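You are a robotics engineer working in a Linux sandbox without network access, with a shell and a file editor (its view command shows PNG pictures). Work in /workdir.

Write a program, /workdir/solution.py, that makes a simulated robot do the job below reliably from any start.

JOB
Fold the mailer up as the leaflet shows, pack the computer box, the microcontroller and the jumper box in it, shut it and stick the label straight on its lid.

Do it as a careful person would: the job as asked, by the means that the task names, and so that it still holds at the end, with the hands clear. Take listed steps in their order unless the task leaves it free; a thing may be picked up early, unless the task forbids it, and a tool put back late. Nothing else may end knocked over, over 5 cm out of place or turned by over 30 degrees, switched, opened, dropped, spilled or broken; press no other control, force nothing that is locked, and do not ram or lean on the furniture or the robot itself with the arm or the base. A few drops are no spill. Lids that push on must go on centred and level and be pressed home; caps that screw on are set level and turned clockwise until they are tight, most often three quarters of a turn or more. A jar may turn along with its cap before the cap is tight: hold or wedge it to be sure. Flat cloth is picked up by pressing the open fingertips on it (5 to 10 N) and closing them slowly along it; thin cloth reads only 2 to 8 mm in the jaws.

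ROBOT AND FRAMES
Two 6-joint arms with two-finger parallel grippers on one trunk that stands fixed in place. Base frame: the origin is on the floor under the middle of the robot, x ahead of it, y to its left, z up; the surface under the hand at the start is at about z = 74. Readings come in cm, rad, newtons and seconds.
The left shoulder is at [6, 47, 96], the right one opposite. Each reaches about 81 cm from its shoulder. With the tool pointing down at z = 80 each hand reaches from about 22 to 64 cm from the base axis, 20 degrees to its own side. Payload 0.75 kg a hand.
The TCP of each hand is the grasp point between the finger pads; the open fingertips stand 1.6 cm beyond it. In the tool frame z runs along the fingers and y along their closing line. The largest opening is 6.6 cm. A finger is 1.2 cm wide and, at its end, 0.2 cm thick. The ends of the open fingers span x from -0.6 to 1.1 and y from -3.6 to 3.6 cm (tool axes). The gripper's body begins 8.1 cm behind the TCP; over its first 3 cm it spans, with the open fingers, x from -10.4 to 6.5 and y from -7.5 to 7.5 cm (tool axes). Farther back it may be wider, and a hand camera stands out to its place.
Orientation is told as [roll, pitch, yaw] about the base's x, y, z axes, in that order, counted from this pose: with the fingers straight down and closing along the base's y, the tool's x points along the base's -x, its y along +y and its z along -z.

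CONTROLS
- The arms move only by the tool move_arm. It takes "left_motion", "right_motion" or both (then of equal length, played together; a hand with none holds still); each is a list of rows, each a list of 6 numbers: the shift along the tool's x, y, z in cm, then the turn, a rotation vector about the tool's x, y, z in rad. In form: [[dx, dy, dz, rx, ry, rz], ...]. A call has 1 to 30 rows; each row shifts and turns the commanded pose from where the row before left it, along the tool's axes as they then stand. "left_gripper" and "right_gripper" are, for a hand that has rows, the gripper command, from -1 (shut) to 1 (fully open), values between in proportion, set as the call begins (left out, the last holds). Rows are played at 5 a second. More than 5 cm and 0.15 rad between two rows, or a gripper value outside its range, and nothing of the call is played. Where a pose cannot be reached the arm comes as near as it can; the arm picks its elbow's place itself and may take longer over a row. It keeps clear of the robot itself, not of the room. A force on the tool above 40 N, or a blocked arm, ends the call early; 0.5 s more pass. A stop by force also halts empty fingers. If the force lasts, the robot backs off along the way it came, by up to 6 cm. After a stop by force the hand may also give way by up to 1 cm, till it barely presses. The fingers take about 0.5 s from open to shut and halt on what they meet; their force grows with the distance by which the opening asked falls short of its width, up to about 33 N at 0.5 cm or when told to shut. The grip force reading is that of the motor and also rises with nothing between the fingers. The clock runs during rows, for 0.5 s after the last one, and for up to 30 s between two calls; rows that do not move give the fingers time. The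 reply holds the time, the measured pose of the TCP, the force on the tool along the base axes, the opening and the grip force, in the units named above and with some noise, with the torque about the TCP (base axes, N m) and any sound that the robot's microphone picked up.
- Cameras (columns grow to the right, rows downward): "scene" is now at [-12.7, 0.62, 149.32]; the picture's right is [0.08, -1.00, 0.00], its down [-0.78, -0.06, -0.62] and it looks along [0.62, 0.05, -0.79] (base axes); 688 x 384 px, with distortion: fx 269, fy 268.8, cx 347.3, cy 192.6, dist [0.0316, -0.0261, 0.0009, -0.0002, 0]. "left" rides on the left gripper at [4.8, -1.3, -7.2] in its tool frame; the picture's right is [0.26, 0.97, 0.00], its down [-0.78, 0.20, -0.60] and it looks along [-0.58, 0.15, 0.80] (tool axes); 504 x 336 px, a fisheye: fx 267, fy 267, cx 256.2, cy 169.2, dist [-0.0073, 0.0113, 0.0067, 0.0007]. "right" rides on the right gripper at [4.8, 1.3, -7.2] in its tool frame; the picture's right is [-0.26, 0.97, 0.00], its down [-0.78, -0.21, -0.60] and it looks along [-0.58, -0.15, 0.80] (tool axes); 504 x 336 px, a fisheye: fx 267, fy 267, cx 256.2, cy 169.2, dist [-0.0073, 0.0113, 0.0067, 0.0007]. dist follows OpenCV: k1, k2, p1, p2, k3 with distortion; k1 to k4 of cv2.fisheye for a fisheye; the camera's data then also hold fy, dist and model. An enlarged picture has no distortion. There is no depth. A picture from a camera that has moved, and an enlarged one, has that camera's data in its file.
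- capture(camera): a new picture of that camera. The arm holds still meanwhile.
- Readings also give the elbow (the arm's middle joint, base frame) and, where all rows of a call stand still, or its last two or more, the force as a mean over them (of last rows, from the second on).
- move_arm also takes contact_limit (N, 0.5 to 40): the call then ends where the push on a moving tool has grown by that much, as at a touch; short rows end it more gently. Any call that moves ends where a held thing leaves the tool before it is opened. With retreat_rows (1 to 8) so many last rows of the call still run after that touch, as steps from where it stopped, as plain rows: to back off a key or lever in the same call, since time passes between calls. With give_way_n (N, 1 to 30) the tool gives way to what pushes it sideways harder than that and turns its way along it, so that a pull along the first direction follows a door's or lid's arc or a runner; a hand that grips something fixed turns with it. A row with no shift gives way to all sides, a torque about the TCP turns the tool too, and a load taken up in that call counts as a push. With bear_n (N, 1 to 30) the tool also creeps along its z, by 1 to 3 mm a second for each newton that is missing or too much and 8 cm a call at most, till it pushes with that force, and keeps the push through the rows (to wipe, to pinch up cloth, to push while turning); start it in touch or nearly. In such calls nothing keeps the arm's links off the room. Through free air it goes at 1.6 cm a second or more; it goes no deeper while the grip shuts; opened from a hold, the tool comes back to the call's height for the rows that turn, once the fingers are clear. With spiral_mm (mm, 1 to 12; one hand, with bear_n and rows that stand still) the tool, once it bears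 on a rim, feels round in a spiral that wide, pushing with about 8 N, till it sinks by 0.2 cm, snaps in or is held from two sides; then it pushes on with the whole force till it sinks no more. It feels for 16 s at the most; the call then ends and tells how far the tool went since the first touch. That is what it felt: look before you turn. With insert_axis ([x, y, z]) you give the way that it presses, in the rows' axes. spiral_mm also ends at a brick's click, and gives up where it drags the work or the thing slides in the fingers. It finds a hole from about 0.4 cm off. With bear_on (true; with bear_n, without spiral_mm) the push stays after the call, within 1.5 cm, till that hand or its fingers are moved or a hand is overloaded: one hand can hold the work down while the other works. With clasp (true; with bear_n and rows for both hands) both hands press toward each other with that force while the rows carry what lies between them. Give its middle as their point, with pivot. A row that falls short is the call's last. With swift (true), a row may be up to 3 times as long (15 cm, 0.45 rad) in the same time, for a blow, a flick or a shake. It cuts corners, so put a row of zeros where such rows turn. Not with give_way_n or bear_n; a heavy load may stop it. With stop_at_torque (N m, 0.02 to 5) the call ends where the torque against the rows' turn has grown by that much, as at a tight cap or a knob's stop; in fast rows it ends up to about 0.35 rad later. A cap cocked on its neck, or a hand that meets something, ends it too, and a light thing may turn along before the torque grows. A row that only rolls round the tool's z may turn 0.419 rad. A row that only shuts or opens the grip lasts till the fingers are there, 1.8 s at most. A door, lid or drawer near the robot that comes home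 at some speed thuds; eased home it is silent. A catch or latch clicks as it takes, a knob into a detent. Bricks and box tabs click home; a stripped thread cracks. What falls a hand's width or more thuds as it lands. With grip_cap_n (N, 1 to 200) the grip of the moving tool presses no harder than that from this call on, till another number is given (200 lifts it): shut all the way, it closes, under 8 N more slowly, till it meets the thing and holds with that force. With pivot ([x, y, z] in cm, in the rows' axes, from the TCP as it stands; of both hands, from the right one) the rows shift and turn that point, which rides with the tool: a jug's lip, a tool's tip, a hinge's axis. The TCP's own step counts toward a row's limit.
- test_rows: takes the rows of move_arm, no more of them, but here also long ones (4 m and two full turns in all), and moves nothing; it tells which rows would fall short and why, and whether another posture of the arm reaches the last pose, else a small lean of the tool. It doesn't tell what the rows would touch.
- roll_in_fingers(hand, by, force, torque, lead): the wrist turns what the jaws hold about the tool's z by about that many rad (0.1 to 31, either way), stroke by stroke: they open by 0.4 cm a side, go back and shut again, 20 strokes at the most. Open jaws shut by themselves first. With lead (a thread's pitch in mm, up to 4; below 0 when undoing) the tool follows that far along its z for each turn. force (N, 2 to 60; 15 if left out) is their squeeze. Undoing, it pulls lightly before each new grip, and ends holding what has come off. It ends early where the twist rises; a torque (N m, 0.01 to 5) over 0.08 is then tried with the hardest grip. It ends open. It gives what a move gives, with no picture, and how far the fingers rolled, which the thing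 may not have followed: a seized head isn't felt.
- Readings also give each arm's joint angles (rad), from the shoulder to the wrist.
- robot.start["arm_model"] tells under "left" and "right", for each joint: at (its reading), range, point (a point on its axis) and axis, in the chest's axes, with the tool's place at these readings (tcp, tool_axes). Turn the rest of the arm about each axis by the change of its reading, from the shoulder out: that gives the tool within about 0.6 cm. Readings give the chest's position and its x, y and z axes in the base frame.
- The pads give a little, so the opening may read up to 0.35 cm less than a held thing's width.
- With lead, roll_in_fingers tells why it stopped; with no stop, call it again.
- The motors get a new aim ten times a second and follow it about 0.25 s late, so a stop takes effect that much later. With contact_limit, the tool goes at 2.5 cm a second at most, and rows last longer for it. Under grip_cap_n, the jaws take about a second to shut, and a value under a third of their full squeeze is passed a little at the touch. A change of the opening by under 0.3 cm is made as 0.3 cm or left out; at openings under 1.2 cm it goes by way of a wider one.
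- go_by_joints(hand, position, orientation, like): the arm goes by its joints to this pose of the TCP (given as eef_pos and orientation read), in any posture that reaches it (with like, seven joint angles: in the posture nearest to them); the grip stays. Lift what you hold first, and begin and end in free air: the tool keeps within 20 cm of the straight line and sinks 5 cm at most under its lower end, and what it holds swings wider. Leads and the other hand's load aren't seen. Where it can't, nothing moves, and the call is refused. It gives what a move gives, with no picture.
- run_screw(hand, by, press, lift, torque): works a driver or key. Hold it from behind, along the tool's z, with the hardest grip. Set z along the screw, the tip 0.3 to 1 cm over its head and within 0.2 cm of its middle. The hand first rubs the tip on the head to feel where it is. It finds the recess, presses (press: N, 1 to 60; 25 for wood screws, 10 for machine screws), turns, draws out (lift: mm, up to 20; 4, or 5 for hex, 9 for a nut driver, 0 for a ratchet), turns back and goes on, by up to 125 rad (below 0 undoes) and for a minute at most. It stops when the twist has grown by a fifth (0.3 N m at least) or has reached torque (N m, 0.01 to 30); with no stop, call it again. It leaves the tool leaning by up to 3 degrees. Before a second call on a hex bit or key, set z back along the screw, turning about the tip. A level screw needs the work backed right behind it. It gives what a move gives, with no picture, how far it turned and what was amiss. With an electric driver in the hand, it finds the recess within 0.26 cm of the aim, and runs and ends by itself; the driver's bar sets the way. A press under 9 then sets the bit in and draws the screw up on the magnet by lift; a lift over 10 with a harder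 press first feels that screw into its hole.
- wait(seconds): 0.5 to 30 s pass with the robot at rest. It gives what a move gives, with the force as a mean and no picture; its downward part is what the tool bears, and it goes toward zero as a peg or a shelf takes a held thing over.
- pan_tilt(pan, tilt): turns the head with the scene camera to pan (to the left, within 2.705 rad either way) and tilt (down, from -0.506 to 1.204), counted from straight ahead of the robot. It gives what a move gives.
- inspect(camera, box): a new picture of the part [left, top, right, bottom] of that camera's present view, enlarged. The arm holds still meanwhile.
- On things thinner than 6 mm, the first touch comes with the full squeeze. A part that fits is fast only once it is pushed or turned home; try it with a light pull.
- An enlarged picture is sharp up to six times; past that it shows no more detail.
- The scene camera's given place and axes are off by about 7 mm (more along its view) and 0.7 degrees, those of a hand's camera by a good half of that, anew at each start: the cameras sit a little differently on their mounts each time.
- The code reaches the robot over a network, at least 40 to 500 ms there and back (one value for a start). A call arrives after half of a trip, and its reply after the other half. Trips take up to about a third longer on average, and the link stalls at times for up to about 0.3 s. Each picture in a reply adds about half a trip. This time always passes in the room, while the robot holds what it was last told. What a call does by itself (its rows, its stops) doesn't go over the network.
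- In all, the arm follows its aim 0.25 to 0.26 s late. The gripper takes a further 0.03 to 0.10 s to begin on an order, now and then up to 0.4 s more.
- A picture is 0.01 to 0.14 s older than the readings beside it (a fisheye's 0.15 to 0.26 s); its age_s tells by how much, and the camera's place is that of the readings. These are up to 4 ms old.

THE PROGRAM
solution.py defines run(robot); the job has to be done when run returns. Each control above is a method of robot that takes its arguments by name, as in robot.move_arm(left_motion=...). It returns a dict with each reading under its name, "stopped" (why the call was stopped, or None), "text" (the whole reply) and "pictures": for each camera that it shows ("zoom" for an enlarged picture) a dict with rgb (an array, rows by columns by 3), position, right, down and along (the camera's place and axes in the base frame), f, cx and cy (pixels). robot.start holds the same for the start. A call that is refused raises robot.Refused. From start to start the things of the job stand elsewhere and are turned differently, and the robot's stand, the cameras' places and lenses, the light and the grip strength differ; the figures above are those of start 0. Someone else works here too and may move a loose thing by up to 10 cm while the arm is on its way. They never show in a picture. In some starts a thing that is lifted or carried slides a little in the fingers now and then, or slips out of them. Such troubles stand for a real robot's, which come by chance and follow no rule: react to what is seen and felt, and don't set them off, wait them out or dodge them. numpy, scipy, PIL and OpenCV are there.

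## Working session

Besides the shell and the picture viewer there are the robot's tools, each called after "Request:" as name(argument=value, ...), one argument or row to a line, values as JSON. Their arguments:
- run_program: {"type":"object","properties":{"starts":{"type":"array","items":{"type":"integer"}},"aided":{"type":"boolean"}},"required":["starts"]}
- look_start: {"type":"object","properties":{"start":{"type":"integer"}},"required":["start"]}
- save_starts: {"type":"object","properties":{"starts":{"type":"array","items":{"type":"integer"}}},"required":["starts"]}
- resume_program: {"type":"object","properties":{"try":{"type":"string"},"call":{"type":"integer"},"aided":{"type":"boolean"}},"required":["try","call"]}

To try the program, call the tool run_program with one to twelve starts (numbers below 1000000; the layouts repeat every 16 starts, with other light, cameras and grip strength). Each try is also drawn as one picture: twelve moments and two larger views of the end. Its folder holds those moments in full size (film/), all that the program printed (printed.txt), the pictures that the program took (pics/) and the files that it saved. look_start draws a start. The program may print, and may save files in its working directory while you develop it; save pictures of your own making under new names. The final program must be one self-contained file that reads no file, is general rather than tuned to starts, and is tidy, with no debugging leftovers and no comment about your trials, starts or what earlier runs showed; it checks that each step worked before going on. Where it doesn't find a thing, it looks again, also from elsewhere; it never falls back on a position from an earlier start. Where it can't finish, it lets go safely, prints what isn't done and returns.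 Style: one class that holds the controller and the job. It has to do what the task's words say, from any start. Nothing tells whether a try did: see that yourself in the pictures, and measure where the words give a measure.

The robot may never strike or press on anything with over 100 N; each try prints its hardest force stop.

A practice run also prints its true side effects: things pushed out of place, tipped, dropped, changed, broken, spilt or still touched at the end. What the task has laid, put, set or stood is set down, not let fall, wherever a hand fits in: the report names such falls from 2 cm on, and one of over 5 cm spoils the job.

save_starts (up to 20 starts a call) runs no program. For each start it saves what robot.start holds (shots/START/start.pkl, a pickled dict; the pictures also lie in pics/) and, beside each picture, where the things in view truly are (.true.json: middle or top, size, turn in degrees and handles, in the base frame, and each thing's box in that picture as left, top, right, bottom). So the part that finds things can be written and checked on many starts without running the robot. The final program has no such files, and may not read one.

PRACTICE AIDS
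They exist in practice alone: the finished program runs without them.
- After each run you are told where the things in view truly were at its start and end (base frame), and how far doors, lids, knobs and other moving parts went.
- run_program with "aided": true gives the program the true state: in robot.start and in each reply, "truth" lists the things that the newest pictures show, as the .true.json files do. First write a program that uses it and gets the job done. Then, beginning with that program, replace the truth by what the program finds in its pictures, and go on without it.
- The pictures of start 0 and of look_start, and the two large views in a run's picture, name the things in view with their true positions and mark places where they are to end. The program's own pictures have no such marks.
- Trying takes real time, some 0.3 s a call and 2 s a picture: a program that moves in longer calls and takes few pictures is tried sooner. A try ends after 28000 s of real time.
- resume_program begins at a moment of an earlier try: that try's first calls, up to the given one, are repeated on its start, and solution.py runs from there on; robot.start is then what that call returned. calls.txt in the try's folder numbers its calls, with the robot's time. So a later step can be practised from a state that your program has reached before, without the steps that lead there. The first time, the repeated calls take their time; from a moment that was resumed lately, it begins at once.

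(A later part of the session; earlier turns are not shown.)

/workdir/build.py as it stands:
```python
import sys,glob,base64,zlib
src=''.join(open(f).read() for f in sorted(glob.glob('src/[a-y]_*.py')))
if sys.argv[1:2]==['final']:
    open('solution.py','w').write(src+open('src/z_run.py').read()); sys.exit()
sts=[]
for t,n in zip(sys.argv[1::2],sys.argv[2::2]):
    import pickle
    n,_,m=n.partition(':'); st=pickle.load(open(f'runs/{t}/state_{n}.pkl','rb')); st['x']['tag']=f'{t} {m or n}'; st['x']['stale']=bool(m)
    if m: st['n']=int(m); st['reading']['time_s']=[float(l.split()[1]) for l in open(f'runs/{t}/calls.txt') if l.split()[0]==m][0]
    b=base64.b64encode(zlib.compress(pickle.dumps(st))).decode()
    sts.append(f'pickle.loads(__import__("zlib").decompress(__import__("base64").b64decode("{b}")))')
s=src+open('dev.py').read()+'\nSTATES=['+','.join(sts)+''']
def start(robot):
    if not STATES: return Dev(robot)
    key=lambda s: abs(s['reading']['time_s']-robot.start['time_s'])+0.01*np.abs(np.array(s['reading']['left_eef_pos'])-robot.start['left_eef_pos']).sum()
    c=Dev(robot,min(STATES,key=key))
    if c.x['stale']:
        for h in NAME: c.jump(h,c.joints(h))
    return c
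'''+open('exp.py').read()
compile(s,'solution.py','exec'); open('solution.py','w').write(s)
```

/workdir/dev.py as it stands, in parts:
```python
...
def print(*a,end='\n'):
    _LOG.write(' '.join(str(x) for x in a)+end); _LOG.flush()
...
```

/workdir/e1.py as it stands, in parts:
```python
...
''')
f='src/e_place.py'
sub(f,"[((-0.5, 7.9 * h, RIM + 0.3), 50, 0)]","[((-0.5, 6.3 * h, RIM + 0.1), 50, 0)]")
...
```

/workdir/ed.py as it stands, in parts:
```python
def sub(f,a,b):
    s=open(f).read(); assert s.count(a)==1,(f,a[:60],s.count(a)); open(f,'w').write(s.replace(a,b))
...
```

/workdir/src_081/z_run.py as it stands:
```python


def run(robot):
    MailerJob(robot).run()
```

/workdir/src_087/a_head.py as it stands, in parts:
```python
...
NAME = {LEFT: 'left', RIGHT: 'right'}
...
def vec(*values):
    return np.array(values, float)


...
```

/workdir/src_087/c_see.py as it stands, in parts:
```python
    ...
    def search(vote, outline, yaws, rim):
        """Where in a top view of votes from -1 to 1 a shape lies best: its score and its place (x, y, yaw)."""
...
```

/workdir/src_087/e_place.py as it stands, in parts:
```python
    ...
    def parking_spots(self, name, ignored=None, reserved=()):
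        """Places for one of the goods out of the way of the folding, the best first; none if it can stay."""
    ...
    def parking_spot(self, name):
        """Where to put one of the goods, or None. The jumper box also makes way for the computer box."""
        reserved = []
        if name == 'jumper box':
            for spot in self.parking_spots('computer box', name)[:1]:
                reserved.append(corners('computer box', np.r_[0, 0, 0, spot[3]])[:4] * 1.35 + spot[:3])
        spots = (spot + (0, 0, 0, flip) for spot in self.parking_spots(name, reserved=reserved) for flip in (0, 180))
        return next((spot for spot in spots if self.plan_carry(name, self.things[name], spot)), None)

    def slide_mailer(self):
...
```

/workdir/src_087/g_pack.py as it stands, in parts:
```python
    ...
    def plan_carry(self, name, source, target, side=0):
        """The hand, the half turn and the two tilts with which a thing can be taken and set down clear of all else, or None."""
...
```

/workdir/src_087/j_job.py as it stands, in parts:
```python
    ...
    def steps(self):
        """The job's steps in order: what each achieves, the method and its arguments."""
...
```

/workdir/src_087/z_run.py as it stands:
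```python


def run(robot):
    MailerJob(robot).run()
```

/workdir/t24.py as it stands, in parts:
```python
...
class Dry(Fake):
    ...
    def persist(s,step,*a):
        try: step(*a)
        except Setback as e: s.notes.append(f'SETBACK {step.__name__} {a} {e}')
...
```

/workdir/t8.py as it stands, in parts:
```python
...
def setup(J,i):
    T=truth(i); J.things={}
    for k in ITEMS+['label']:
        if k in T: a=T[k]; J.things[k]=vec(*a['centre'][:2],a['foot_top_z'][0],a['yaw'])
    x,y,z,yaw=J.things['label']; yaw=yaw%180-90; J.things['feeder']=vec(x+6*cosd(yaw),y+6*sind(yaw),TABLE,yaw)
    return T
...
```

```bash
cd /workdir && python3 - <<'E'
from ed import *
sub('src/e_place.py','''        """Where to put one of the goods, or None. The jumper box also makes way for the computer box."""
''','''        """Where to put one of the goods, or None: best where it is easy to take again. The jumper box also makes way for the computer box."""
''')
sub('src/e_place.py','''        spots = (spot + (0, 0, 0, flip) for spot in self.parking_spots(name, reserved=reserved) for flip in (0, 180))
        return next((spot for spot in spots if self.plan_carry(name, self.things[name], spot)), None)
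''','''        spots = [spot + (0, 0, 0, flip) for spot in self.parking_spots(name, reserved=reserved) for flip in (0, 180)]
        roomy = (spot for spot in spots if self.plan_carry(name, spot, spot))
        return next((spot for spot in itertools.chain(roomy, spots) if self.plan_carry(name, self.things[name], spot)), None)
''')
E
cat > t52.py <<'E'
from t24 import *
def two(i):
    c=Dry(); c.rng=np.random.default_rng(i); c.packed=set(); c.offset={h:c.rng.normal(0,1,6)*[.01,.01,.01,.04,.03,.05] for h in NAME}; T=setup(c,i%16); c.true=dict(c.things); c.angles={}; c.inside=set(); c.table={}; c.lim=1.0
    m=T['mailer']; c.place=vec(*m['centre'][:2],(m['yaw']+270)%360-180); L=c.things['label']; c.strip=(L[1]-8,L[1]+51)
    t=time.time()
    for _,st,*a in c.steps()[:4]: c.persist(st,*a)
    return f'{i}: {time.time()-t:.0f}s label {L[[0,1,3]].round(0)} work {c.work_place.round(1)}\n   '+'\n   '.join(dict.fromkeys(n for n in c.notes if 'SETB' in n or 'park' in n and n.split('[')[1][:12]!=n.split('[')[-1][:12] or re.search(r"'(feeder|label)', (-|0\.[0-3])",n)))
if __name__=='__main__':
    with Pool(2) as p: print(*p.map(two,map(int,sys.argv[1:])),sep='\n')
E
export OMP_NUM_THREADS=1; timeout 500 python3 t52.py $(seq 0 15) | sed 's/reach: //' | cut -c1-150
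```

```text
0: 2s label [ 41. -26. -89.] work [33.4 -0.5 -6. ]
   park jumper box [  59.    16.8 -118. ] -> [ 58.   22.8 -96. ]
   park computer box [ 44.5  16.  -68. ] -> [ 50.5  19.  -68. ]
1: 2s label [ 49. -33. -89.] work [34.2 -6.  -6. ]
   park microcontroller [ 40.4 -33.8 -27. ] -> [ 41.9 -35.8 -27. ]
   park computer box [ 50.5  10.4 -82. ] -> [ 51.5  12.4 -82. ]
2: 27s label [ 42. -18. -82.] work [33.4  8.1 -6. ]
   park computer box [ 44.6  26.9 -83. ] -> [53.6 23.9 -6. ]
3: 1s label [ 48. -23. -80.] work [34.2  2.4 -6. ]
   park computer box [ 49.2  21.6 -86. ] -> [ 52.7  21.6 -86. ]
4: 4s label [ 43. -18. -83.] work [33.5  8.1 -6. ]
   park jumper box [  57.1   28.2 -155. ] -> [ 59.1  24.2 -96. ]
   park microcontroller [ 36.  -11.7 -26. ] -> [ 35.  -20.7  -6. ]
   park computer box [ 45.1  25.6 -96. ] -> [ 52.1  27.6 -96. ]
5: 3s label [ 42. -18. -89.] work [33.4  7.3 -6. ]
   park jumper box [ 56.3  22.4 139. ] -> [ 58.3  20.4 -96. ]
   park microcontroller [ 31.9 -17.9 122. ] -> [ 31.9 -20.9  -6. ]
   park computer box [  45.9   25.5 -110. ] -> [  53.4   28.5 -110. ]
6: 3s label [ 48. -22. -84.] work [34.2  3.5 -6. ]
   park jumper box [ 58.8  24.8 -96. ] -> [ 60.8  24.8 -96. ]
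   park microcontroller [ 36.8 -19.7 127. ] -> [ 36.8 -25.7  -6. ]
   park computer box [ 48.6  22.7 -92. ] -> [ 53.1  22.7 -92. ]
7: 3s label [ 40. -17. -95.] work [33.4  9.  -6. ]
   park jumper box [  54.9   25.5 -138. ] -> [58.4 22.5 42. ]
   park computer box [ 43.   26.5 -76. ] -> [ 51.   28.5 -76. ]
8: 4s label [ 41. -27. -85.] work [33.4 -1.6 -6. ]
   park microcontroller [ 25.2 -29.3  91. ] -> [ 26.2 -31.3 264. ]
   park computer box [ 47.9  13.7 -77. ] -> [ 51.9  15.7 -77. ]
9: 2s label [ 47. -18. -85.] work [34.2  7.6 -6. ]
   park microcontroller [ 42.  -11.7  -8. ] -> [ 39.  -21.7  -8. ]
10: 1s label [ 44. -17. -85.] work [33.7  8.3 -6. ]
   park jumper box [ 58.5   8.5 130. ] -> [ 58.5  19.5 310. ]
11: 3s label [ 43. -18. -84.] work [33.6  7.4 -6. ]
   park jumper box [  56.6   28.3 -104. ] -> [ 59.6  30.3 -96. ]
   park microcontroller [ 34.7 -13.8 -20. ] -> [ 34.7 -21.8 -20. ]
   park computer box [ 45.1  26.2 -83. ] -> [ 51.6  26.2 -83. ]
12: 2s label [ 44. -33. -87.] work [33.6 -6.  -6. ]
   park computer box [  44.    10.6 -100. ] -> [57.5 15.6 -6. ]
13: 1s label [ 49. -17. -90.] work [34.2  8.8 -6. ]
   park microcontroller [ 38.6 -13.5  17. ] -> [ 40.6 -19.5  17. ]
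14: 2s label [ 41. -11. -90.] work [33.4 12.5 -6. ]
   park jumper box [ 59.2  36.2 134. ] -> [ 59.7  36.2 314. ]
   park computer box [ 43.2  32.3 -84. ] -> [ 51.2  34.3 -84. ]
15: 3s label [ 46. -22. -81.] work [34.1  3.3 -6. ]
   park jumper box [  59.1   23.4 -145. ] -> [61.1 24.4 35. ]
   park computer box [ 47.6  20.9 -79. ] -> [ 52.1  21.9 -79. ]
```

```bash
cd /workdir && python3 build.py && tail -4 solution.py
```

```text
    return c
@guarded
def run(c):
    c.go(calls=800,tries=3)
```

Request:
run_program(
  starts=[48,50,51,52,54,55,56,58,59,60,61,62],
  aided=true,
)

```text
start 48: the program ran to its end; ended at 967 s after 436 calls; force stops 2, the hardest at 40 N; side effects: parcel computer was dropped, not set down; computer box was let fall 13 cm into its place; picture: runs/088_start48/film.png
truly, at the start (base frame, cm): mailer middle [29.5, -3.5, 74.1], turned -97.0 degrees; computer box middle [44.5, 16.0, 74.8], turned -68.0 degrees; mailer inside top [29.9, -3.6, 74.3], turned -97.0 degrees; microcontroller middle [27.9, -30.6, 74.8], turned -17.0 degrees; jumper box middle [59.0, 16.8, 74.8], turned -118.0 degrees; label middle [41.1, -26.2, 81.6], turned -89.0 degrees; mailer left outer wall middle [31.1, 8.4, 74.1], turned to -0.0 degrees (shut 90.0, open 0.0); mailer left wall top middle [31.5, 11.9, 74.1], turned to 0.0 degrees (shut 90.0, open 0.0); mailer left back ear middle [39.5, 6.3, 74.1], turned to 0.0 degrees (shut 90.0, open 0.0); mailer left inner wall middle [31.9, 15.3, 74.1], turned to 0.0 degrees (shut 90.0, open 0.0); mailer left front ear middle [22.3, 8.5, 74.1], turned to -0.0 degrees (shut 90.0, open 0.0); mailer back wall middle [38.3, -4.6, 74.1], turned to -0.0 degrees (shut 90.0, open 0.0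); mailer left lid wing middle [48.2, 4.2, 74.1], turned to 0.0 degrees (shut 90.0, open 0.0); mailer front wall middle [20.8, -2.4, 74.1], turned to 0.0 degrees (shut 90.0, open 0.0); mailer lid middle [46.9, -5.7, 74.1], turned to -0.0 degrees (shut 90.0, open 0.0); mailer right outer wall middle [28.0, -15.4, 74.1], turned to -0.0 degrees (shut 90.0, open 0.0)
truly, at the end (base frame, cm): mailer middle [26.9, -12.4, 74.2], turned -102.0 degrees; computer box middle [36.6, 1.5, 74.8], turned 4.0 degrees; mailer inside top [27.3, -12.5, 74.3], turned -102.0 degrees; microcontroller middle [27.9, -30.6, 74.8], turned -17.0 degrees; jumper box middle [53.8, 24.8, 74.8], turned -124.0 degrees; label middle [41.1, -26.2, 81.6], turned -89.0 degrees; red thumb nut middle [37.5, -47.8, 79.3], turned -90.0 degrees; mailer right lid wing middle [26.7, -22.5, 84.7], turned to -14.6 degrees (shut 90.0, open 0.0); white frame sheet middle [33.5, 32.0, 75.4], turned -92.0 degrees; sheet rest middle [39.0, 32.0, 74.6], turned -90.0 degrees; battery case lid middle [37.5, -54.0, 79.7], turned -90.0 degrees; mailer right wall top middle [25.1, -20.7, 80.5], turned to 84.6 degrees (shut 90.0, open 0.0); scorched cell middle [47.0, -40.1, 75.9], turned -90.0 degrees; brown spacer sheet middle [44.5, 32.0, 75.4], turned -91.0 degrees; battery case middle [37.5, -54.0, 77.2], turned -90.0 degrees; mailer right outer wall middle [25.1, -21.1, 77.3], turned to 89.6 degrees (shut 90.0, open 0.0)
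truly, parts that move: mailer left outer wall turns from 90 (shut) to 0 (open) degrees: -0 at the start, -0 to 90.9 on the way, 89.6 at the end; mailer left wall top turns from 90 (shut) to 0 (open) degrees: 0 at the start, -0.2 to 98.6 on the way, 94.9 at the end; mailer left back ear turns from 90 (shut) to 0 (open) degrees: 0 at the start, -25.9 to 146.5 on the way, 89.5 at the end; mailer left inner wall turns from 90 (shut) to 0 (open) degrees: 0 at the start, 0 to 110 on the way, 85.4 at the end; mailer left front ear turns from 90 (shut) to 0 (open) degrees: -0 at the start, -26.4 to 169.2 on the way, 89.5 at the end; mailer back wall turns from 90 (shut) to 0 (open) degrees: -0 at the start, -0 to 109 on the way, 91 at the end; mailer left lid wing turns from 90 (shut) to 0 (open) degrees: 0 at the start, -22.8 to 23.9 on the way, -5.7 at the end; mailer front wall turns from 90 (shut) to 0 (open) degrees: 0 at the start, 0 to 145.5 on the way, 89.9 at the end

start 50: the program ran to its end; ended at 1341 s after 539 calls; force stops 0; side effects: none; picture: runs/088_start50/film.png
truly, at the start (base frame, cm): mailer middle [32.1, 2.5, 74.1], turned -82.0 degrees; computer box middle [44.6, 26.9, 74.8], turned -83.0 degrees; mailer inside top [32.5, 2.5, 74.3], turned -82.0 degrees; microcontroller middle [23.3, -20.9, 74.8], turned 33.0 degrees; jumper box middle [55.4, 31.6, 74.8], turned -22.0 degrees; label middle [42.2, -17.6, 81.6], turned -82.0 degrees; mailer right outer wall middle [33.7, -9.4, 74.1], turned to -0.0 degrees (shut 90.0, open 0.0); mailer right wall top middle [34.2, -12.9, 74.1], turned to 0.0 degrees (shut 90.0, open 0.0); mailer right inner wall middle [34.6, -16.3, 74.1], turned to 0.0 degrees (shut 90.0, open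 0.0); mailer right front ear middle [25.0, -9.6, 74.1], turned to -0.0 degrees (shut 90.0, open 0.0); mailer left inner wall middle [29.5, 21.2, 74.1], turned to 0.0 degrees (shut 90.0, open 0.0); mailer right back ear middle [42.2, -7.3, 74.1], turned to 0.0 degrees (shut 90.0, open 0.0); label feeder middle [48.2, -16.8, 77.7], turned -82.0 degrees; mailer left back ear middle [39.2, 14.5, 74.1], turned to 0.0 degrees (shut 90.0, open 0.0); mailer left wall top middle [30.0, 17.8, 74.1], turned to 0.0 degrees (shut 90.0, open 0.0); white frame sheet middle [33.5, 42.0, 75.4], turned -92.0 degrees
truly, at the end (base frame, cm): mailer middle [33.9, 9.4, 74.1], turned -97.0 degrees; label middle [34.2, 7.5, 80.4], turned -98.0 degrees; white frame sheet middle [33.5, 42.0, 75.4], turned -92.0 degrees; red thumb nut middle [37.5, -37.8, 79.3], turned -90.0 degrees; sheet rest middle [39.0, 42.0, 74.6], turned -90.0 degrees; mailer left wall top middle [34.9, 17.8, 80.4], turned to 91.5 degrees (shut 90.0, open 0.0); brown spacer sheet middle [44.5, 42.0, 75.4], turned -91.0 degrees; mailer left front ear middle [31.7, 18.2, 77.2], turned to 89.5 degrees (shut 90.0, open 0.0); mailer left outer wall middle [34.9, 18.2, 77.3], turned to 89.6 degrees (shut 90.0, open 0.0); scorched cell middle [47.0, -30.1, 75.9], turned -90.0 degrees; mailer left inner wall middle [34.8, 17.5, 77.3], turned to 87.8 degrees (shut 90.0, open 0.0); mailer left lid wing middle [34.9, 16.8, 77.9], turned to 94.7 degrees (shut 90.0, open 0.0); battery case lid middle [37.5, -44.0, 79.7], turned -90.0 degrees; label feeder middle [48.2, -16.7, 77.7], turned -82.0 degrees; battery case middle [37.5, -44.0, 77.2], turned -90.0 degrees; brass thumb nut middle [28.5, 54.2, 75.4], turned 90.0 degrees
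truly, parts that move: mailer right outer wall turns from 90 (shut) to 0 (open) degrees: -0 at the start, -0.1 to 90.5 on the way, 89.6 at the end; mailer right wall top turns from 90 (shut) to 0 (open) degrees: 0 at the start, -0.3 to 99.9 on the way, 92.5 at the end; mailer right inner wall turns from 90 (shut) to 0 (open) degrees: 0 at the start, 0 to 110.6 on the way, 86.9 at the end; mailer right front ear turns from 90 (shut) to 0 (open) degrees: -0 at the start, -23 to 152 on the way, 89.5 at the end; mailer left inner wall turns from 90 (shut) to 0 (open) degrees: 0 at the start, 0 to 110.4 on the way, 87.8 at the end; mailer right back ear turns from 90 (shut) to 0 (open) degrees: 0 at the start, -19.6 to 158.7 on the way, 89.5 at the end; mailer left back ear turns from 90 (shut) to 0 (open) degrees: 0 at the start, -29.2 to 142.8 on the way, 89.5 at the end; mailer left wall top turns from 90 (shut) to 0 (open) degrees: 0 at the start, -0.2 to 99.5 on the way, 91.5 at the end

start 51: the program ran to its end; ended at 1329 s after 583 calls; force stops 0; side effects: none; picture: runs/088_start51/film.png
truly, at the start (base frame, cm): mailer middle [34.5, -0.3, 74.1], turned -94.0 degrees; computer box middle [49.2, 21.6, 74.8], turned -86.0 degrees; mailer inside top [34.9, -0.3, 74.3], turned -94.0 degrees; microcontroller middle [29.3, -25.9, 74.8], turned 1.0 degrees; jumper box middle [62.8, 24.2, 74.8], turned -38.0 degrees; label middle [47.9, -23.3, 81.6], turned -80.0 degrees; mailer left outer wall middle [35.4, 11.7, 74.1], turned to -0.0 degrees (shut 90.0, open 0.0); mailer left wall top middle [35.7, 15.2, 74.1], turned to 0.0 degrees (shut 90.0, open 0.0); mailer left front ear middle [26.7, 11.4, 74.1], turned to -0.0 degrees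 (shut 90.0, open 0.0); mailer left inner wall middle [35.9, 18.6, 74.1], turned to 0.0 degrees (shut 90.0, open 0.0); mailer left back ear middle [44.0, 10.0, 74.1], turned to 0.0 degrees (shut 90.0, open 0.0); mailer front wall middle [25.8, 0.4, 74.1], turned to 0.0 degrees (shut 90.0, open 0.0); mailer back wall middle [43.3, -0.9, 74.1], turned to -0.0 degrees (shut 90.0, open 0.0); mailer left lid wing middle [52.7, 8.4, 74.1], turned to 0.0 degrees (shut 90.0, open 0.0); mailer right front ear middle [25.0, -10.6, 74.1], turned to -0.0 degrees (shut 90.0, open 0.0); white frame sheet middle [38.5, 37.0, 75.4], turned -92.0 degrees
truly, at the end (base frame, cm): mailer middle [34.3, 4.9, 74.1], turned -95.0 degrees; label middle [34.0, 3.2, 80.4], turned -95.0 degrees; white frame sheet middle [38.5, 37.0, 75.4], turned -92.0 degrees; sheet rest middle [44.0, 37.0, 74.6], turned -90.0 degrees; red thumb nut middle [42.5, -42.8, 79.3], turned -90.0 degrees; mailer left wall top middle [35.0, 13.4, 80.4], turned to 92.3 degrees (shut 90.0, open 0.0); brass thumb nut middle [33.5, 49.2, 75.4], turned 90.0 degrees; mailer left front ear middle [31.9, 13.6, 77.2], turned to 89.5 degrees (shut 90.0, open 0.0); mailer left outer wall middle [35.1, 13.7, 77.3], turned to 89.6 degrees (shut 90.0, open 0.0); mailer left inner wall middle [35.0, 13.0, 77.3], turned to 87.0 degrees (shut 90.0, open 0.0); mailer left lid wing middle [35.1, 12.4, 77.9], turned to 94.1 degrees (shut 90.0, open 0.0); brown spacer sheet middle [49.5, 37.0, 75.4], turned -91.0 degrees; mailer right wall top middle [33.7, -3.6, 80.5], turned to 81.8 degrees (shut 90.0, open 0.0); scorched cell middle [52.0, -35.1, 75.9], turned -90.0 degrees; brass thumb nut middle [33.5, 53.4, 75.4], turned 90.0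 degrees; label feeder middle [53.9, -22.2, 77.7], turned -81.0 degrees
truly, parts that move: mailer left outer wall turns from 90 (shut) to 0 (open) degrees: -0 at the start, -0 to 90.5 on the way, 89.6 at the end; mailer left wall top turns from 90 (shut) to 0 (open) degrees: 0 at the start, -0.2 to 100.2 on the way, 92.3 at the end; mailer left front ear turns from 90 (shut) to 0 (open) degrees: -0 at the start, -26.3 to 157.9 on the way, 89.5 at the end; mailer left inner wall turns from 90 (shut) to 0 (open) degrees: 0 at the start, 0 to 110 on the way, 87 at the end; mailer left back ear turns from 90 (shut) to 0 (open) degrees: 0 at the start, -25.7 to 141.9 on the way, 89.5 at the end; mailer front wall turns from 90 (shut) to 0 (open) degrees: 0 at the start, 0 to 109 on the way, 89.4 at the end; mailer back wall turns from 90 (shut) to 0 (open) degrees: -0 at the start, -0 to 108.4 on the way, 90.9 at the end; mailer left lid wing turns from 90 (shut) to 0 (open) degrees: 0 at the start, 0 to 158 on the way, 94.1 at the end

start 52: the program ran to its end; ended at 1291 s after 604 calls; force stops 3, the hardest at 42 N; side effects: none; picture: runs/088_start52/film.png
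truly, at the start (base frame, cm): mailer middle [28.7, 8.8, 74.1], turned -102.0 degrees; computer box middle [45.1, 25.6, 74.8], turned -96.0 degrees; mailer inside top [29.1, 8.8, 74.3], turned -102.0 degrees; microcontroller middle [36.0, -11.6, 74.8], turned -26.0 degrees; jumper box middle [57.0, 28.2, 74.8], turned -155.0 degrees; label middle [42.7, -17.6, 81.6], turned -83.0 degrees; mailer right back ear middle [34.9, -3.7, 74.1], turned to 0.0 degrees (shut 90.0, open 0.0); label feeder middle [48.7, -16.8, 77.7], turned -83.0 degrees; mailer right inner wall middle [24.8, -9.7, 74.1], turned to 0.0 degrees (shut 90.0, open 0.0); mailer right wall top middle [25.5, -6.3, 74.1], turned to 0.0 degrees (shut 90.0, open 0.0); mailer right outer wall middle [26.2, -2.9, 74.1], turned to -0.0 degrees (shut 90.0, open 0.0); mailer right lid wing middle [43.7, -4.6, 74.1], turned to 0.0 degrees (shut 90.0, open 0.0); mailer left outer wall middle [31.2, 20.6, 74.1], turned to -0.0 degrees (shut 90.0, open 0.0); mailer left wall top middle [31.9, 24.0, 74.1], turned to 0.0 degrees (shut 90.0, open 0.0); mailer back wall middle [37.3, 7.0, 74.1], turned to -0.0 degrees (shut 90.0, open 0.0); mailer left back ear middle [39.4, 17.8, 74.1], turned to 0.0 degrees (shut 90.0, open 0.0)
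truly, at the end (base frame, cm): mailer middle [33.8, 9.8, 74.1], turned -97.0 degrees; label middle [33.8, 7.7, 80.4], turned -98.0 degrees; white frame sheet middle [33.5, 42.0, 75.4], turned -92.0 degrees; red thumb nut middle [37.5, -37.8, 79.3], turned -90.0 degrees; mailer left wall top middle [34.9, 18.2, 80.5], turned to 82.4 degrees (shut 90.0, open 0.0); sheet rest middle [39.0, 42.0, 74.6], turned -90.0 degrees; mailer left front ear middle [31.7, 18.6, 77.2], turned to 89.5 degrees (shut 90.0, open 0.0); brown spacer sheet middle [44.5, 42.0, 75.4], turned -91.0 degrees; mailer left outer wall middle [34.9, 18.6, 77.3], turned to 89.6 degrees (shut 90.0, open 0.0); mailer left inner wall middle [34.8, 17.9, 77.4], turned to 96.8 degrees (shut 90.0, open 0.0); mailer left lid wing middle [34.9, 17.3, 77.9], turned to 92.5 degrees (shut 90.0, open 0.0); scorched cell middle [47.0, -30.0, 75.9], turned -90.0 degrees; label feeder middle [48.7, -16.8, 77.7], turned -83.0 degrees; battery case lid middle [37.5, -44.0, 79.7], turned -90.0 degrees; battery case middle [37.5, -44.0, 77.2], turned -90.0 degrees; brass thumb nut middle [28.5, 54.2, 75.4], turned 90.0 degrees
truly, parts that move: mailer right back ear turns from 90 (shut) to 0 (open) degrees: 0 at the start, -23.4 to 151.9 on the way, 89.5 at the end; mailer right inner wall turns from 90 (shut) to 0 (open) degrees: 0 at the start, -0.1 to 109.5 on the way, 89.4 at the end; mailer right wall top turns from 90 (shut) to 0 (open) degrees: 0 at the start, -0.3 to 100 on the way, 89.9 at the end; mailer right outer wall turns from 90 (shut) to 0 (open) degrees: -0 at the start, -0 to 90.5 on the way, 89.6 at the end; mailer right lid wing turns from 90 (shut) to 0 (open) degrees: 0 at the start, -3.8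 to 164.9 on the way, 98.5 at the end; mailer left outer wall turns from 90 (shut) to 0 (open) degrees: -0 at the start, -0 to 90.5 on the way, 89.6 at the end; mailer left wall top turns from 90 (shut) to 0 (open) degrees: 0 at the start, -0.1 to 99.3 on the way, 82.4 at the end; mailer back wall turns from 90 (shut) to 0 (open) degrees: -0 at the start, -0 to 108.5 on the way, 90.9 at the end

start 54: the program ran to its end; ended at 1194 s after 576 calls; force stops 0; side effects: none; picture: runs/088_start54/film.png
truly, at the start (base frame, cm): mailer middle [35.8, 6.2, 74.1], turned -102.0 degrees; computer box middle [48.6, 22.7, 74.8], turned -92.0 degrees; mailer inside top [36.2, 6.1, 74.3], turned -102.0 degrees; microcontroller middle [36.8, -19.7, 74.8], turned 127.0 degrees; jumper box middle [58.8, 24.8, 74.8], turned -96.0 degrees; label middle [48.1, -22.2, 81.6], turned -84.0 degrees; mailer right outer wall middle [33.3, -5.5, 74.1], turned to -0.0 degrees (shut 90.0, open 0.0); mailer right wall top middle [32.5, -8.9, 74.1], turned to 0.0 degrees (shut 90.0, open 0.0); mailer right inner wall middle [31.8, -12.3, 74.1], turned to 0.0 degrees (shut 90.0, open 0.0); mailer left front ear middle [29.7, 18.8, 74.1], turned to -0.0 degrees (shut 90.0, open 0.0); mailer right back ear middle [41.9, -6.4, 74.1], turned to 0.0 degrees (shut 90.0, open 0.0); mailer front wall middle [27.2, 8.1, 74.1], turned to 0.0 degrees (shut 90.0, open 0.0); mailer left outer wall middle [38.3, 17.9, 74.1], turned to -0.0 degrees (shut 90.0, open 0.0); mailer right front ear middle [25.0, -2.7, 74.1], turned to -0.0 degrees (shut 90.0, open 0.0); mailer left wall top middle [39.1, 21.3, 74.1], turned to 0.0 degrees (shut 90.0, open 0.0); mailer left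 inner wall middle [39.8, 24.7, 74.1], turned to 0.0 degrees (shut 90.0, open 0.0)
truly, at the end (base frame, cm): mailer middle [33.3, 3.2, 74.1], turned -97.0 degrees; label middle [32.8, 1.3, 80.4], turned -98.0 degrees; white frame sheet middle [38.5, 37.0, 75.4], turned -92.0 degrees; sheet rest middle [44.0, 37.0, 74.6], turned -90.0 degrees; mailer left wall top middle [34.3, 11.6, 80.4], turned to 91.4 degrees (shut 90.0, open 0.0); brass thumb nut middle [33.5, 49.2, 75.4], turned 90.0 degrees; mailer left front ear middle [31.2, 12.0, 77.2], turned to 89.5 degrees (shut 90.0, open 0.0); mailer left outer wall middle [34.4, 12.0, 77.3], turned to 89.6 degrees (shut 90.0, open 0.0); brown spacer sheet middle [49.5, 37.0, 75.4], turned -91.0 degrees; mailer left inner wall middle [34.3, 11.3, 77.3], turned to 87.9 degrees (shut 90.0, open 0.0); mailer right wall top middle [32.3, -5.3, 80.5], turned to 84.6 degrees (shut 90.0, open 0.0); mailer left lid wing middle [34.3, 10.7, 77.9], turned to 92.9 degrees (shut 90.0, open 0.0); brass thumb nut middle [33.5, 53.4, 75.4], turned 90.0 degrees; battery case lid middle [42.5, -49.0, 79.7], turned -90.0 degrees; mailer right outer wall middle [32.2, -5.6, 77.3], turned to 89.6 degrees (shut 90.0, open 0.0); scorched cell middle [52.0, -35.0, 75.9], turned -90.0 degrees
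truly, parts that move: mailer right outer wall turns from 90 (shut) to 0 (open) degrees: -0 at the start, -0.2 to 90.5 on the way, 89.6 at the end; mailer right wall top turns from 90 (shut) to 0 (open) degrees: 0 at the start, -0.3 to 99 on the way, 84.6 at the end; mailer right inner wall turns from 90 (shut) to 0 (open) degrees: 0 at the start, 0 to 110.1 on the way, 94.7 at the end; mailer left front ear turns from 90 (shut) to 0 (open) degrees: -0 at the start, -27.2 to 161 on the way, 89.5 at the end; mailer right back ear turns from 90 (shut) to 0 (open) degrees: 0 at the start, -21.3 to 146.1 on the way, 89.5 at the end; mailer front wall turns from 90 (shut) to 0 (open) degrees: 0 at the start, 0 to 110.8 on the way, 89.4 at the end; mailer left outer wall turns from 90 (shut) to 0 (open) degrees: -0 at the start, -0 to 90.5 on the way, 89.6 at the end; mailer right front ear turns from 90 (shut) to 0 (open) degrees: -0 at the start, -24.3 to 161.6 on the way, 89.8 at the end

start 55: the program ran to its end; ended at 1210 s after 559 calls; force stops 0; side effects: none; picture: runs/088_start55/film.png
truly, at the start (base frame, cm): mailer middle [30.6, 3.9, 74.1], turned -78.0 degrees; computer box middle [43.0, 26.5, 74.8], turned -76.0 degrees; mailer inside top [31.0, 4.0, 74.3], turned -78.0 degrees; microcontroller middle [32.8, -21.9, 74.8], turned 1.0 degrees; jumper box middle [54.9, 25.5, 74.8], turned -138.0 degrees; label middle [39.8, -16.7, 81.6], turned -95.0 degrees; mailer right front ear middle [24.5, -8.7, 74.1], turned to -0.0 degrees (shut 90.0, open 0.0); mailer right outer wall middle [33.2, -7.8, 74.1], turned to -0.0 degrees (shut 90.0, open 0.0); mailer right wall top middle [33.9, -11.3, 74.1], turned to 0.0 degrees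 (shut 90.0, open 0.0); mailer left back ear middle [36.8, 16.5, 74.1], turned to 0.0 degrees (shut 90.0, open 0.0); mailer right inner wall middle [34.6, -14.6, 74.1], turned to 0.0 degrees (shut 90.0, open 0.0); mailer left outer wall middle [28.1, 15.6, 74.1], turned to -0.0 degrees (shut 90.0, open 0.0); mailer front wall middle [22.1, 2.0, 74.1], turned to 0.0 degrees (shut 90.0, open 0.0); mailer left wall top middle [27.4, 19.0, 74.1], turned to 0.0 degrees (shut 90.0, open 0.0); mailer right back ear middle [41.4, -5.1, 74.1], turned to 0.0 degrees (shut 90.0, open 0.0); mailer left inner wall middle [26.7, 22.4, 74.1], turned to 0.0 degrees (shut 90.0, open 0.0)
truly, at the end (base frame, cm): mailer middle [34.1, 10.4, 74.1], turned -97.0 degrees; label middle [34.3, 8.5, 80.4], turned -98.0 degrees; white frame sheet middle [33.5, 42.0, 75.4], turned -92.0 degrees; red thumb nut middle [37.5, -37.8, 79.3], turned -90.0 degrees; mailer left wall top middle [35.1, 18.9, 80.4], turned to 91.6 degrees (shut 90.0, open 0.0); sheet rest middle [39.0, 42.0, 74.6], turned -90.0 degrees; label feeder middle [45.9, -17.2, 77.7], turned -95.0 degrees; mailer left front ear middle [31.9, 19.3, 77.2], turned to 89.5 degrees (shut 90.0, open 0.0); mailer left outer wall middle [35.1, 19.2, 77.3], turned to 89.6 degrees (shut 90.0, open 0.0); brown spacer sheet middle [44.5, 42.0, 75.4], turned -91.0 degrees; mailer left inner wall middle [35.0, 18.5, 77.3], turned to 87.7 degrees (shut 90.0, open 0.0); mailer left lid wing middle [35.1, 17.9, 77.9], turned to 95.0 degrees (shut 90.0, open 0.0); scorched cell middle [47.0, -30.0, 75.9], turned -90.0 degrees; battery case lid middle [37.5, -44.0, 79.7], turned -90.0 degrees; battery case middle [37.5, -44.0, 77.2], turned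 -90.0 degrees; brass thumb nut middle [28.5, 54.2, 75.4], turned 90.0 degrees
truly, parts that move: mailer right front ear turns from 90 (shut) to 0 (open) degrees: -0 at the start, -23.9 to 158.3 on the way, 89.8 at the end; mailer right outer wall turns from 90 (shut) to 0 (open) degrees: -0 at the start, -0.1 to 90.5 on the way, 89.6 at the end; mailer right wall top turns from 90 (shut) to 0 (open) degrees: 0 at the start, -0.2 to 99.2 on the way, 88.6 at the end; mailer left back ear turns from 90 (shut) to 0 (open) degrees: 0 at the start, -28.9 to 144.2 on the way, 89.5 at the end; mailer right inner wall turns from 90 (shut) to 0 (open) degrees: 0 at the start, -0.1 to 110.3 on the way, 90.8 at the end; mailer left outer wall turns from 90 (shut) to 0 (open) degrees: -0 at the start, -0 to 91.3 on the way, 89.6 at the end; mailer front wall turns from 90 (shut) to 0 (open) degrees: 0 at the start, 0 to 110.7 on the way, 89.4 at the end; mailer left wall top turns from 90 (shut) to 0 (open) degrees: 0 at the start, -0.3 to 99.3 on the way, 91.6 at the end

start 56: the program ran to its end; ended at 915 s after 435 calls; force stops 0; side effects: computer box was let fall 3 cm into its place; picture: runs/088_start56/film.png
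truly, at the start (base frame, cm): mailer middle [32.7, -8.4, 74.1], turned -82.0 degrees; computer box middle [47.8, 13.7, 74.8], turned -77.0 degrees; mailer inside top [33.1, -8.3, 74.3], turned -82.0 degrees; microcontroller middle [25.2, -29.3, 74.8], turned 91.0 degrees; jumper box middle [61.5, 22.5, 74.8], turned -94.0 degrees; label middle [41.1, -27.3, 81.6], turned -85.0 degrees; mailer left inner wall middle [30.1, 10.3, 74.1], turned to 0.0 degrees (shut 90.0, open 0.0); mailer left wall top middle [30.5, 6.9, 74.1], turned to 0.0 degrees (shut 90.0, open 0.0); label feeder middle [47.1, -26.8, 77.7], turned -85.0 degrees; mailer left outer wall middle [31.0, 3.5, 74.1], turned to -0.0 degrees (shut 90.0, open 0.0); mailer right outer wall middle [34.4, -20.3, 74.1], turned to -0.0 degrees (shut 90.0, open 0.0); mailer right wall top middle [34.9, -23.7, 74.1], turned to 0.0 degrees (shut 90.0, open 0.0); mailer left back ear middle [39.7, 3.7, 74.1], turned to 0.0 degrees (shut 90.0, open 0.0); mailer right back ear middle [42.8, -18.1, 74.1], turned to 0.0 degrees (shut 90.0, open 0.0); mailer right inner wall middle [35.3, -27.1, 74.1], turned to 0.0 degrees (shut 90.0, open 0.0); mailer right front ear middle [25.7, -20.5, 74.1], turned to -0.0 degrees (shut 90.0, open 0.0)
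truly, at the end (base frame, cm): mailer middle [21.7, -9.9, 79.8], turned -83.0 degrees; computer box middle [35.7, 0.9, 74.8], turned -5.0 degrees; mailer inside top [21.8, -9.9, 79.4], turned -83.0 degrees; microcontroller middle [25.8, -31.3, 74.8], turned -97.0 degrees; jumper box middle [61.5, 22.5, 74.8], turned -94.0 degrees; label middle [41.1, -27.3, 81.6], turned -85.0 degrees; white frame sheet middle [33.5, 32.0, 75.4], turned -92.0 degrees; red thumb nut middle [37.5, -47.8, 79.3], turned -90.0 degrees; sheet rest middle [39.0, 32.0, 74.6], turned -90.0 degrees; brown spacer sheet middle [44.5, 32.0, 75.4], turned -91.0 degrees; brass thumb nut middle [28.5, 44.2, 75.4], turned 90.0 degrees; mailer right outer wall middle [25.9, -18.3, 79.8], turned to 89.6 degrees (shut 90.0, open 0.0); mailer right wall top middle [29.0, -17.6, 79.8], turned to 93.0 degrees (shut 90.0, open 0.0); scorched cell middle [47.0, -40.0, 75.9], turned -90.0 degrees; battery case lid middle [37.5, -54.0, 79.7], turned -90.0 degrees; mailer right inner wall middle [25.8, -17.6, 79.8], turned to 86.4 degrees (shut 90.0, open 0.0)
truly, parts that move: mailer left inner wall turns from 90 (shut) to 0 (open) degrees: 0 at the start, 0 to 110.1 on the way, 85.5 at the end; mailer left wall top turns from 90 (shut) to 0 (open) degrees: 0 at the start, -0.2 to 99.1 on the way, 94.9 at the end; mailer left outer wall turns from 90 (shut) to 0 (open) degrees: -0 at the start, -0 to 90.5 on the way, 89.6 at the end; mailer right outer wall turns from 90 (shut) to 0 (open) degrees: -0 at the start, -0 to 90.5 on the way, 89.6 at the end; mailer right wall top turns from 90 (shut) to 0 (open) degrees: 0 at the start, -0.3 to 99.4 on the way, 93 at the end; mailer left back ear turns from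 90 (shut) to 0 (open) degrees: 0 at the start, -26.1 to 141.7 on the way, 89.5 at the end; mailer right back ear turns from 90 (shut) to 0 (open) degrees: 0 at the start, -20.8 to 147.3 on the way, 89.5 at the end; mailer right inner wall turns from 90 (shut) to 0 (open) degrees: 0 at the start, -0.1 to 110.7 on the way, 86.4 at the end

start 58: the program ran to its end; ended at 1420 s after 580 calls; force stops 0; side effects: none; picture: runs/088_start58/film.png
truly, at the start (base frame, cm): mailer middle [27.0, 6.2, 74.1], turned -110.0 degrees; computer box middle [59.7, 32.0, 74.8], turned -79.0 degrees; mailer inside top [27.4, 6.1, 74.3], turned -110.0 degrees; microcontroller middle [28.3, -19.5, 74.8], turned -22.0 degrees; jumper box middle [58.5, 8.5, 74.8], turned 130.0 degrees; label middle [43.7, -17.4, 81.6], turned -85.0 degrees; mailer right back ear middle [31.3, -7.1, 74.1], turned to 0.0 degrees (shut 90.0, open 0.0); mailer right lid wing middle [39.9, -9.2, 74.1], turned to 0.0 degrees (shut 90.0, open 0.0); mailer right wall top middle [21.6, -8.3, 74.1], turned to 0.0 degrees (shut 90.0, open 0.0); mailer right inner wall middle [20.4, -11.5, 74.1], turned to 0.0 degrees (shut 90.0, open 0.0); mailer right outer wall middle [22.8, -5.0, 74.1], turned to -0.0 degrees (shut 90.0, open 0.0); label feeder middle [49.8, -16.9, 77.7], turned -85.0 degrees; mailer left inner wall middle [33.5, 24.0, 74.1], turned to 0.0 degrees (shut 90.0, open 0.0); mailer left wall top middle [32.3, 20.8, 74.1], turned to 0.0 degrees (shut 90.0, open 0.0); mailer back wall middle [35.3, 3.2, 74.1], turned to -0.0 degrees (shut 90.0, open 0.0); mailer lid middle [43.3, 0.2, 74.1], turned to -0.0 degrees (shut 90.0, open 0.0)
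truly, at the end (base frame, cm): mailer middle [33.5, 10.0, 74.1], turned -97.0 degrees; label middle [33.4, 8.1, 80.4], turned -98.0 degrees; white frame sheet middle [33.5, 42.0, 75.4], turned -92.0 degrees; red thumb nut middle [37.5, -37.8, 79.3], turned -90.0 degrees; sheet rest middle [39.0, 42.0, 74.6], turned -90.0 degrees; mailer left wall top middle [34.6, 18.5, 80.5], turned to 83.9 degrees (shut 90.0, open 0.0); brown spacer sheet middle [44.5, 42.0, 75.4], turned -91.0 degrees; mailer left front ear middle [31.4, 18.8, 77.2], turned to 89.5 degrees (shut 90.0, open 0.0); mailer left outer wall middle [34.6, 18.8, 77.3], turned to 89.6 degrees (shut 90.0, open 0.0); mailer left inner wall middle [34.5, 18.1, 77.4], turned to 95.4 degrees (shut 90.0, open 0.0); mailer left lid wing middle [34.6, 17.5, 77.9], turned to 92.9 degrees (shut 90.0, open 0.0); scorched cell middle [47.0, -30.1, 75.9], turned -90.0 degrees; battery case lid middle [37.5, -44.0, 79.7], turned -90.0 degrees; cell middle [47.0, -35.1, 75.9], turned -90.0 degrees; label feeder middle [49.8, -16.8, 77.7], turned -85.0 degrees; battery case middle [37.5, -44.0, 77.2], turned -90.0 degrees
truly, parts that move: mailer right back ear turns from 90 (shut) to 0 (open) degrees: 0 at the start, -19.4 to 147.4 on the way, 89.5 at the end; mailer right lid wing turns from 90 (shut) to 0 (open) degrees: 0 at the start, -6.6 to 164.8 on the way, 98.5 at the end; mailer right wall top turns from 90 (shut) to 0 (open) degrees: 0 at the start, -0.2 to 99.3 on the way, 92.9 at the end; mailer right inner wall turns from 90 (shut) to 0 (open) degrees: 0 at the start, -0.1 to 110.3 on the way, 86.5 at the end; mailer right outer wall turns from 90 (shut) to 0 (open) degrees: -0 at the start, -0.4 to 90.4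 on the way, 89.6 at the end; mailer left inner wall turns from 90 (shut) to 0 (open) degrees: 0 at the start, 0 to 109 on the way, 95.4 at the end; mailer left wall top turns from 90 (shut) to 0 (open) degrees: 0 at the start, -0.1 to 98.4 on the way, 83.9 at the end; mailer back wall turns from 90 (shut) to 0 (open) degrees: -0 at the start, -0 to 108 on the way, 90.9 at the end

start 59: the program ran to its end; ended at 828 s after 426 calls; force stops 1, the hardest at 42 N; side effects: computer box was let fall 4 cm into its place; picture: runs/088_start59/film.png
truly, at the start (base frame, cm): mailer middle [28.1, 12.4, 74.1], turned -105.0 degrees; computer box middle [45.1, 26.2, 74.8], turned -83.0 degrees; mailer inside top [28.5, 12.3, 74.3], turned -105.0 degrees; microcontroller middle [34.7, -13.7, 74.8], turned -20.0 degrees; jumper box middle [56.6, 28.3, 74.8], turned -104.0 degrees; label middle [43.3, -18.3, 81.6], turned -84.0 degrees; brown spacer sheet middle [44.5, 42.0, 75.4], turned -91.0 degrees; sheet rest middle [39.0, 42.0, 74.6], turned -90.0 degrees; white frame sheet middle [33.5, 42.0, 75.4], turned -92.0 degrees; mailer right back ear middle [33.7, -0.4, 74.1], turned to 0.0 degrees (shut 90.0, open 0.0); mailer right lid wing middle [42.5, -1.7, 74.1], turned to 0.0 degrees (shut 90.0, open 0.0); mailer left inner wall middle [33.0, 30.7, 74.1], turned to 0.0 degrees (shut 90.0, open 0.0); mailer right wall top middle [24.2, -2.5, 74.1], turned to 0.0 degrees (shut 90.0, open 0.0); mailer right outer wall middle [25.1, 0.8, 74.1], turned to -0.0 degrees (shut 90.0, open 0.0); mailer right inner wall middle [23.3, -5.8, 74.1], turned to 0.0 degrees (shut 90.0, open 0.0); mailer left wall top middle [32.1, 27.4, 74.1], turned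 to 0.0 degrees (shut 90.0, open 0.0)
truly, at the end (base frame, cm): mailer middle [20.6, 7.8, 79.8], turned -87.0 degrees; computer box middle [36.5, 9.7, 74.8], turned 1.0 degrees; mailer inside top [20.8, 7.8, 79.4], turned -87.0 degrees; microcontroller middle [34.8, -21.0, 74.8], turned -18.0 degrees; jumper box middle [53.7, 32.8, 74.8], turned -104.0 degrees; label middle [43.3, -18.3, 81.6], turned -84.0 degrees; red thumb nut middle [37.5, -37.8, 79.3], turned -90.0 degrees; white frame sheet middle [33.5, 42.0, 75.4], turned -92.0 degrees; battery case lid middle [37.5, -44.0, 79.7], turned -90.0 degrees; sheet rest middle [39.0, 42.0, 74.6], turned -90.0 degrees; battery case middle [37.5, -44.0, 77.2], turned -90.0 degrees; mailer left front ear middle [23.1, 16.5, 82.9], turned to 89.5 degrees (shut 90.0, open 0.0); mailer left lid wing middle [30.9, 18.4, 77.3], turned to -8.3 degrees (shut 90.0, open 0.0); mailer left wall top middle [26.4, 16.7, 79.8], turned to 93.8 degrees (shut 90.0, open 0.0); green kit board middle [37.5, -44.0, 74.8], turned -90.0 degrees; mailer left outer wall middle [23.3, 16.9, 79.8], turned to 89.6 degrees (shut 90.0, open 0.0)
truly, parts that move: mailer right back ear turns from 90 (shut) to 0 (open) degrees: 0 at the start, -19.7 to 155 on the way, 89.5 at the end; mailer right lid wing turns from 90 (shut) to 0 (open) degrees: 0 at the start, -14.1 to 0.1 on the way, -11.3 at the end; mailer left inner wall turns from 90 (shut) to 0 (open) degrees: 0 at the start, 0 to 110.4 on the way, 85.5 at the end; mailer right wall top turns from 90 (shut) to 0 (open) degrees: 0 at the start, -0.3 to 99.9 on the way, 92.4 at the end; mailer right outer wall turns from 90 (shut) to 0 (open) degrees: -0 at the start, -0.1 to 90.6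 on the way, 89.6 at the end; mailer right inner wall turns from 90 (shut) to 0 (open) degrees: 0 at the start, -0.1 to 110.4 on the way, 86.8 at the end; mailer left wall top turns from 90 (shut) to 0 (open) degrees: 0 at the start, -0.1 to 100 on the way, 93.8 at the end; mailer left outer wall turns from 90 (shut) to 0 (open) degrees: -0 at the start, -0 to 90.6 on the way, 89.6 at the end

start 60: the program ran to its end; ended at 1353 s after 589 calls; force stops 0; side effects: none; picture: runs/088_start60/film.png
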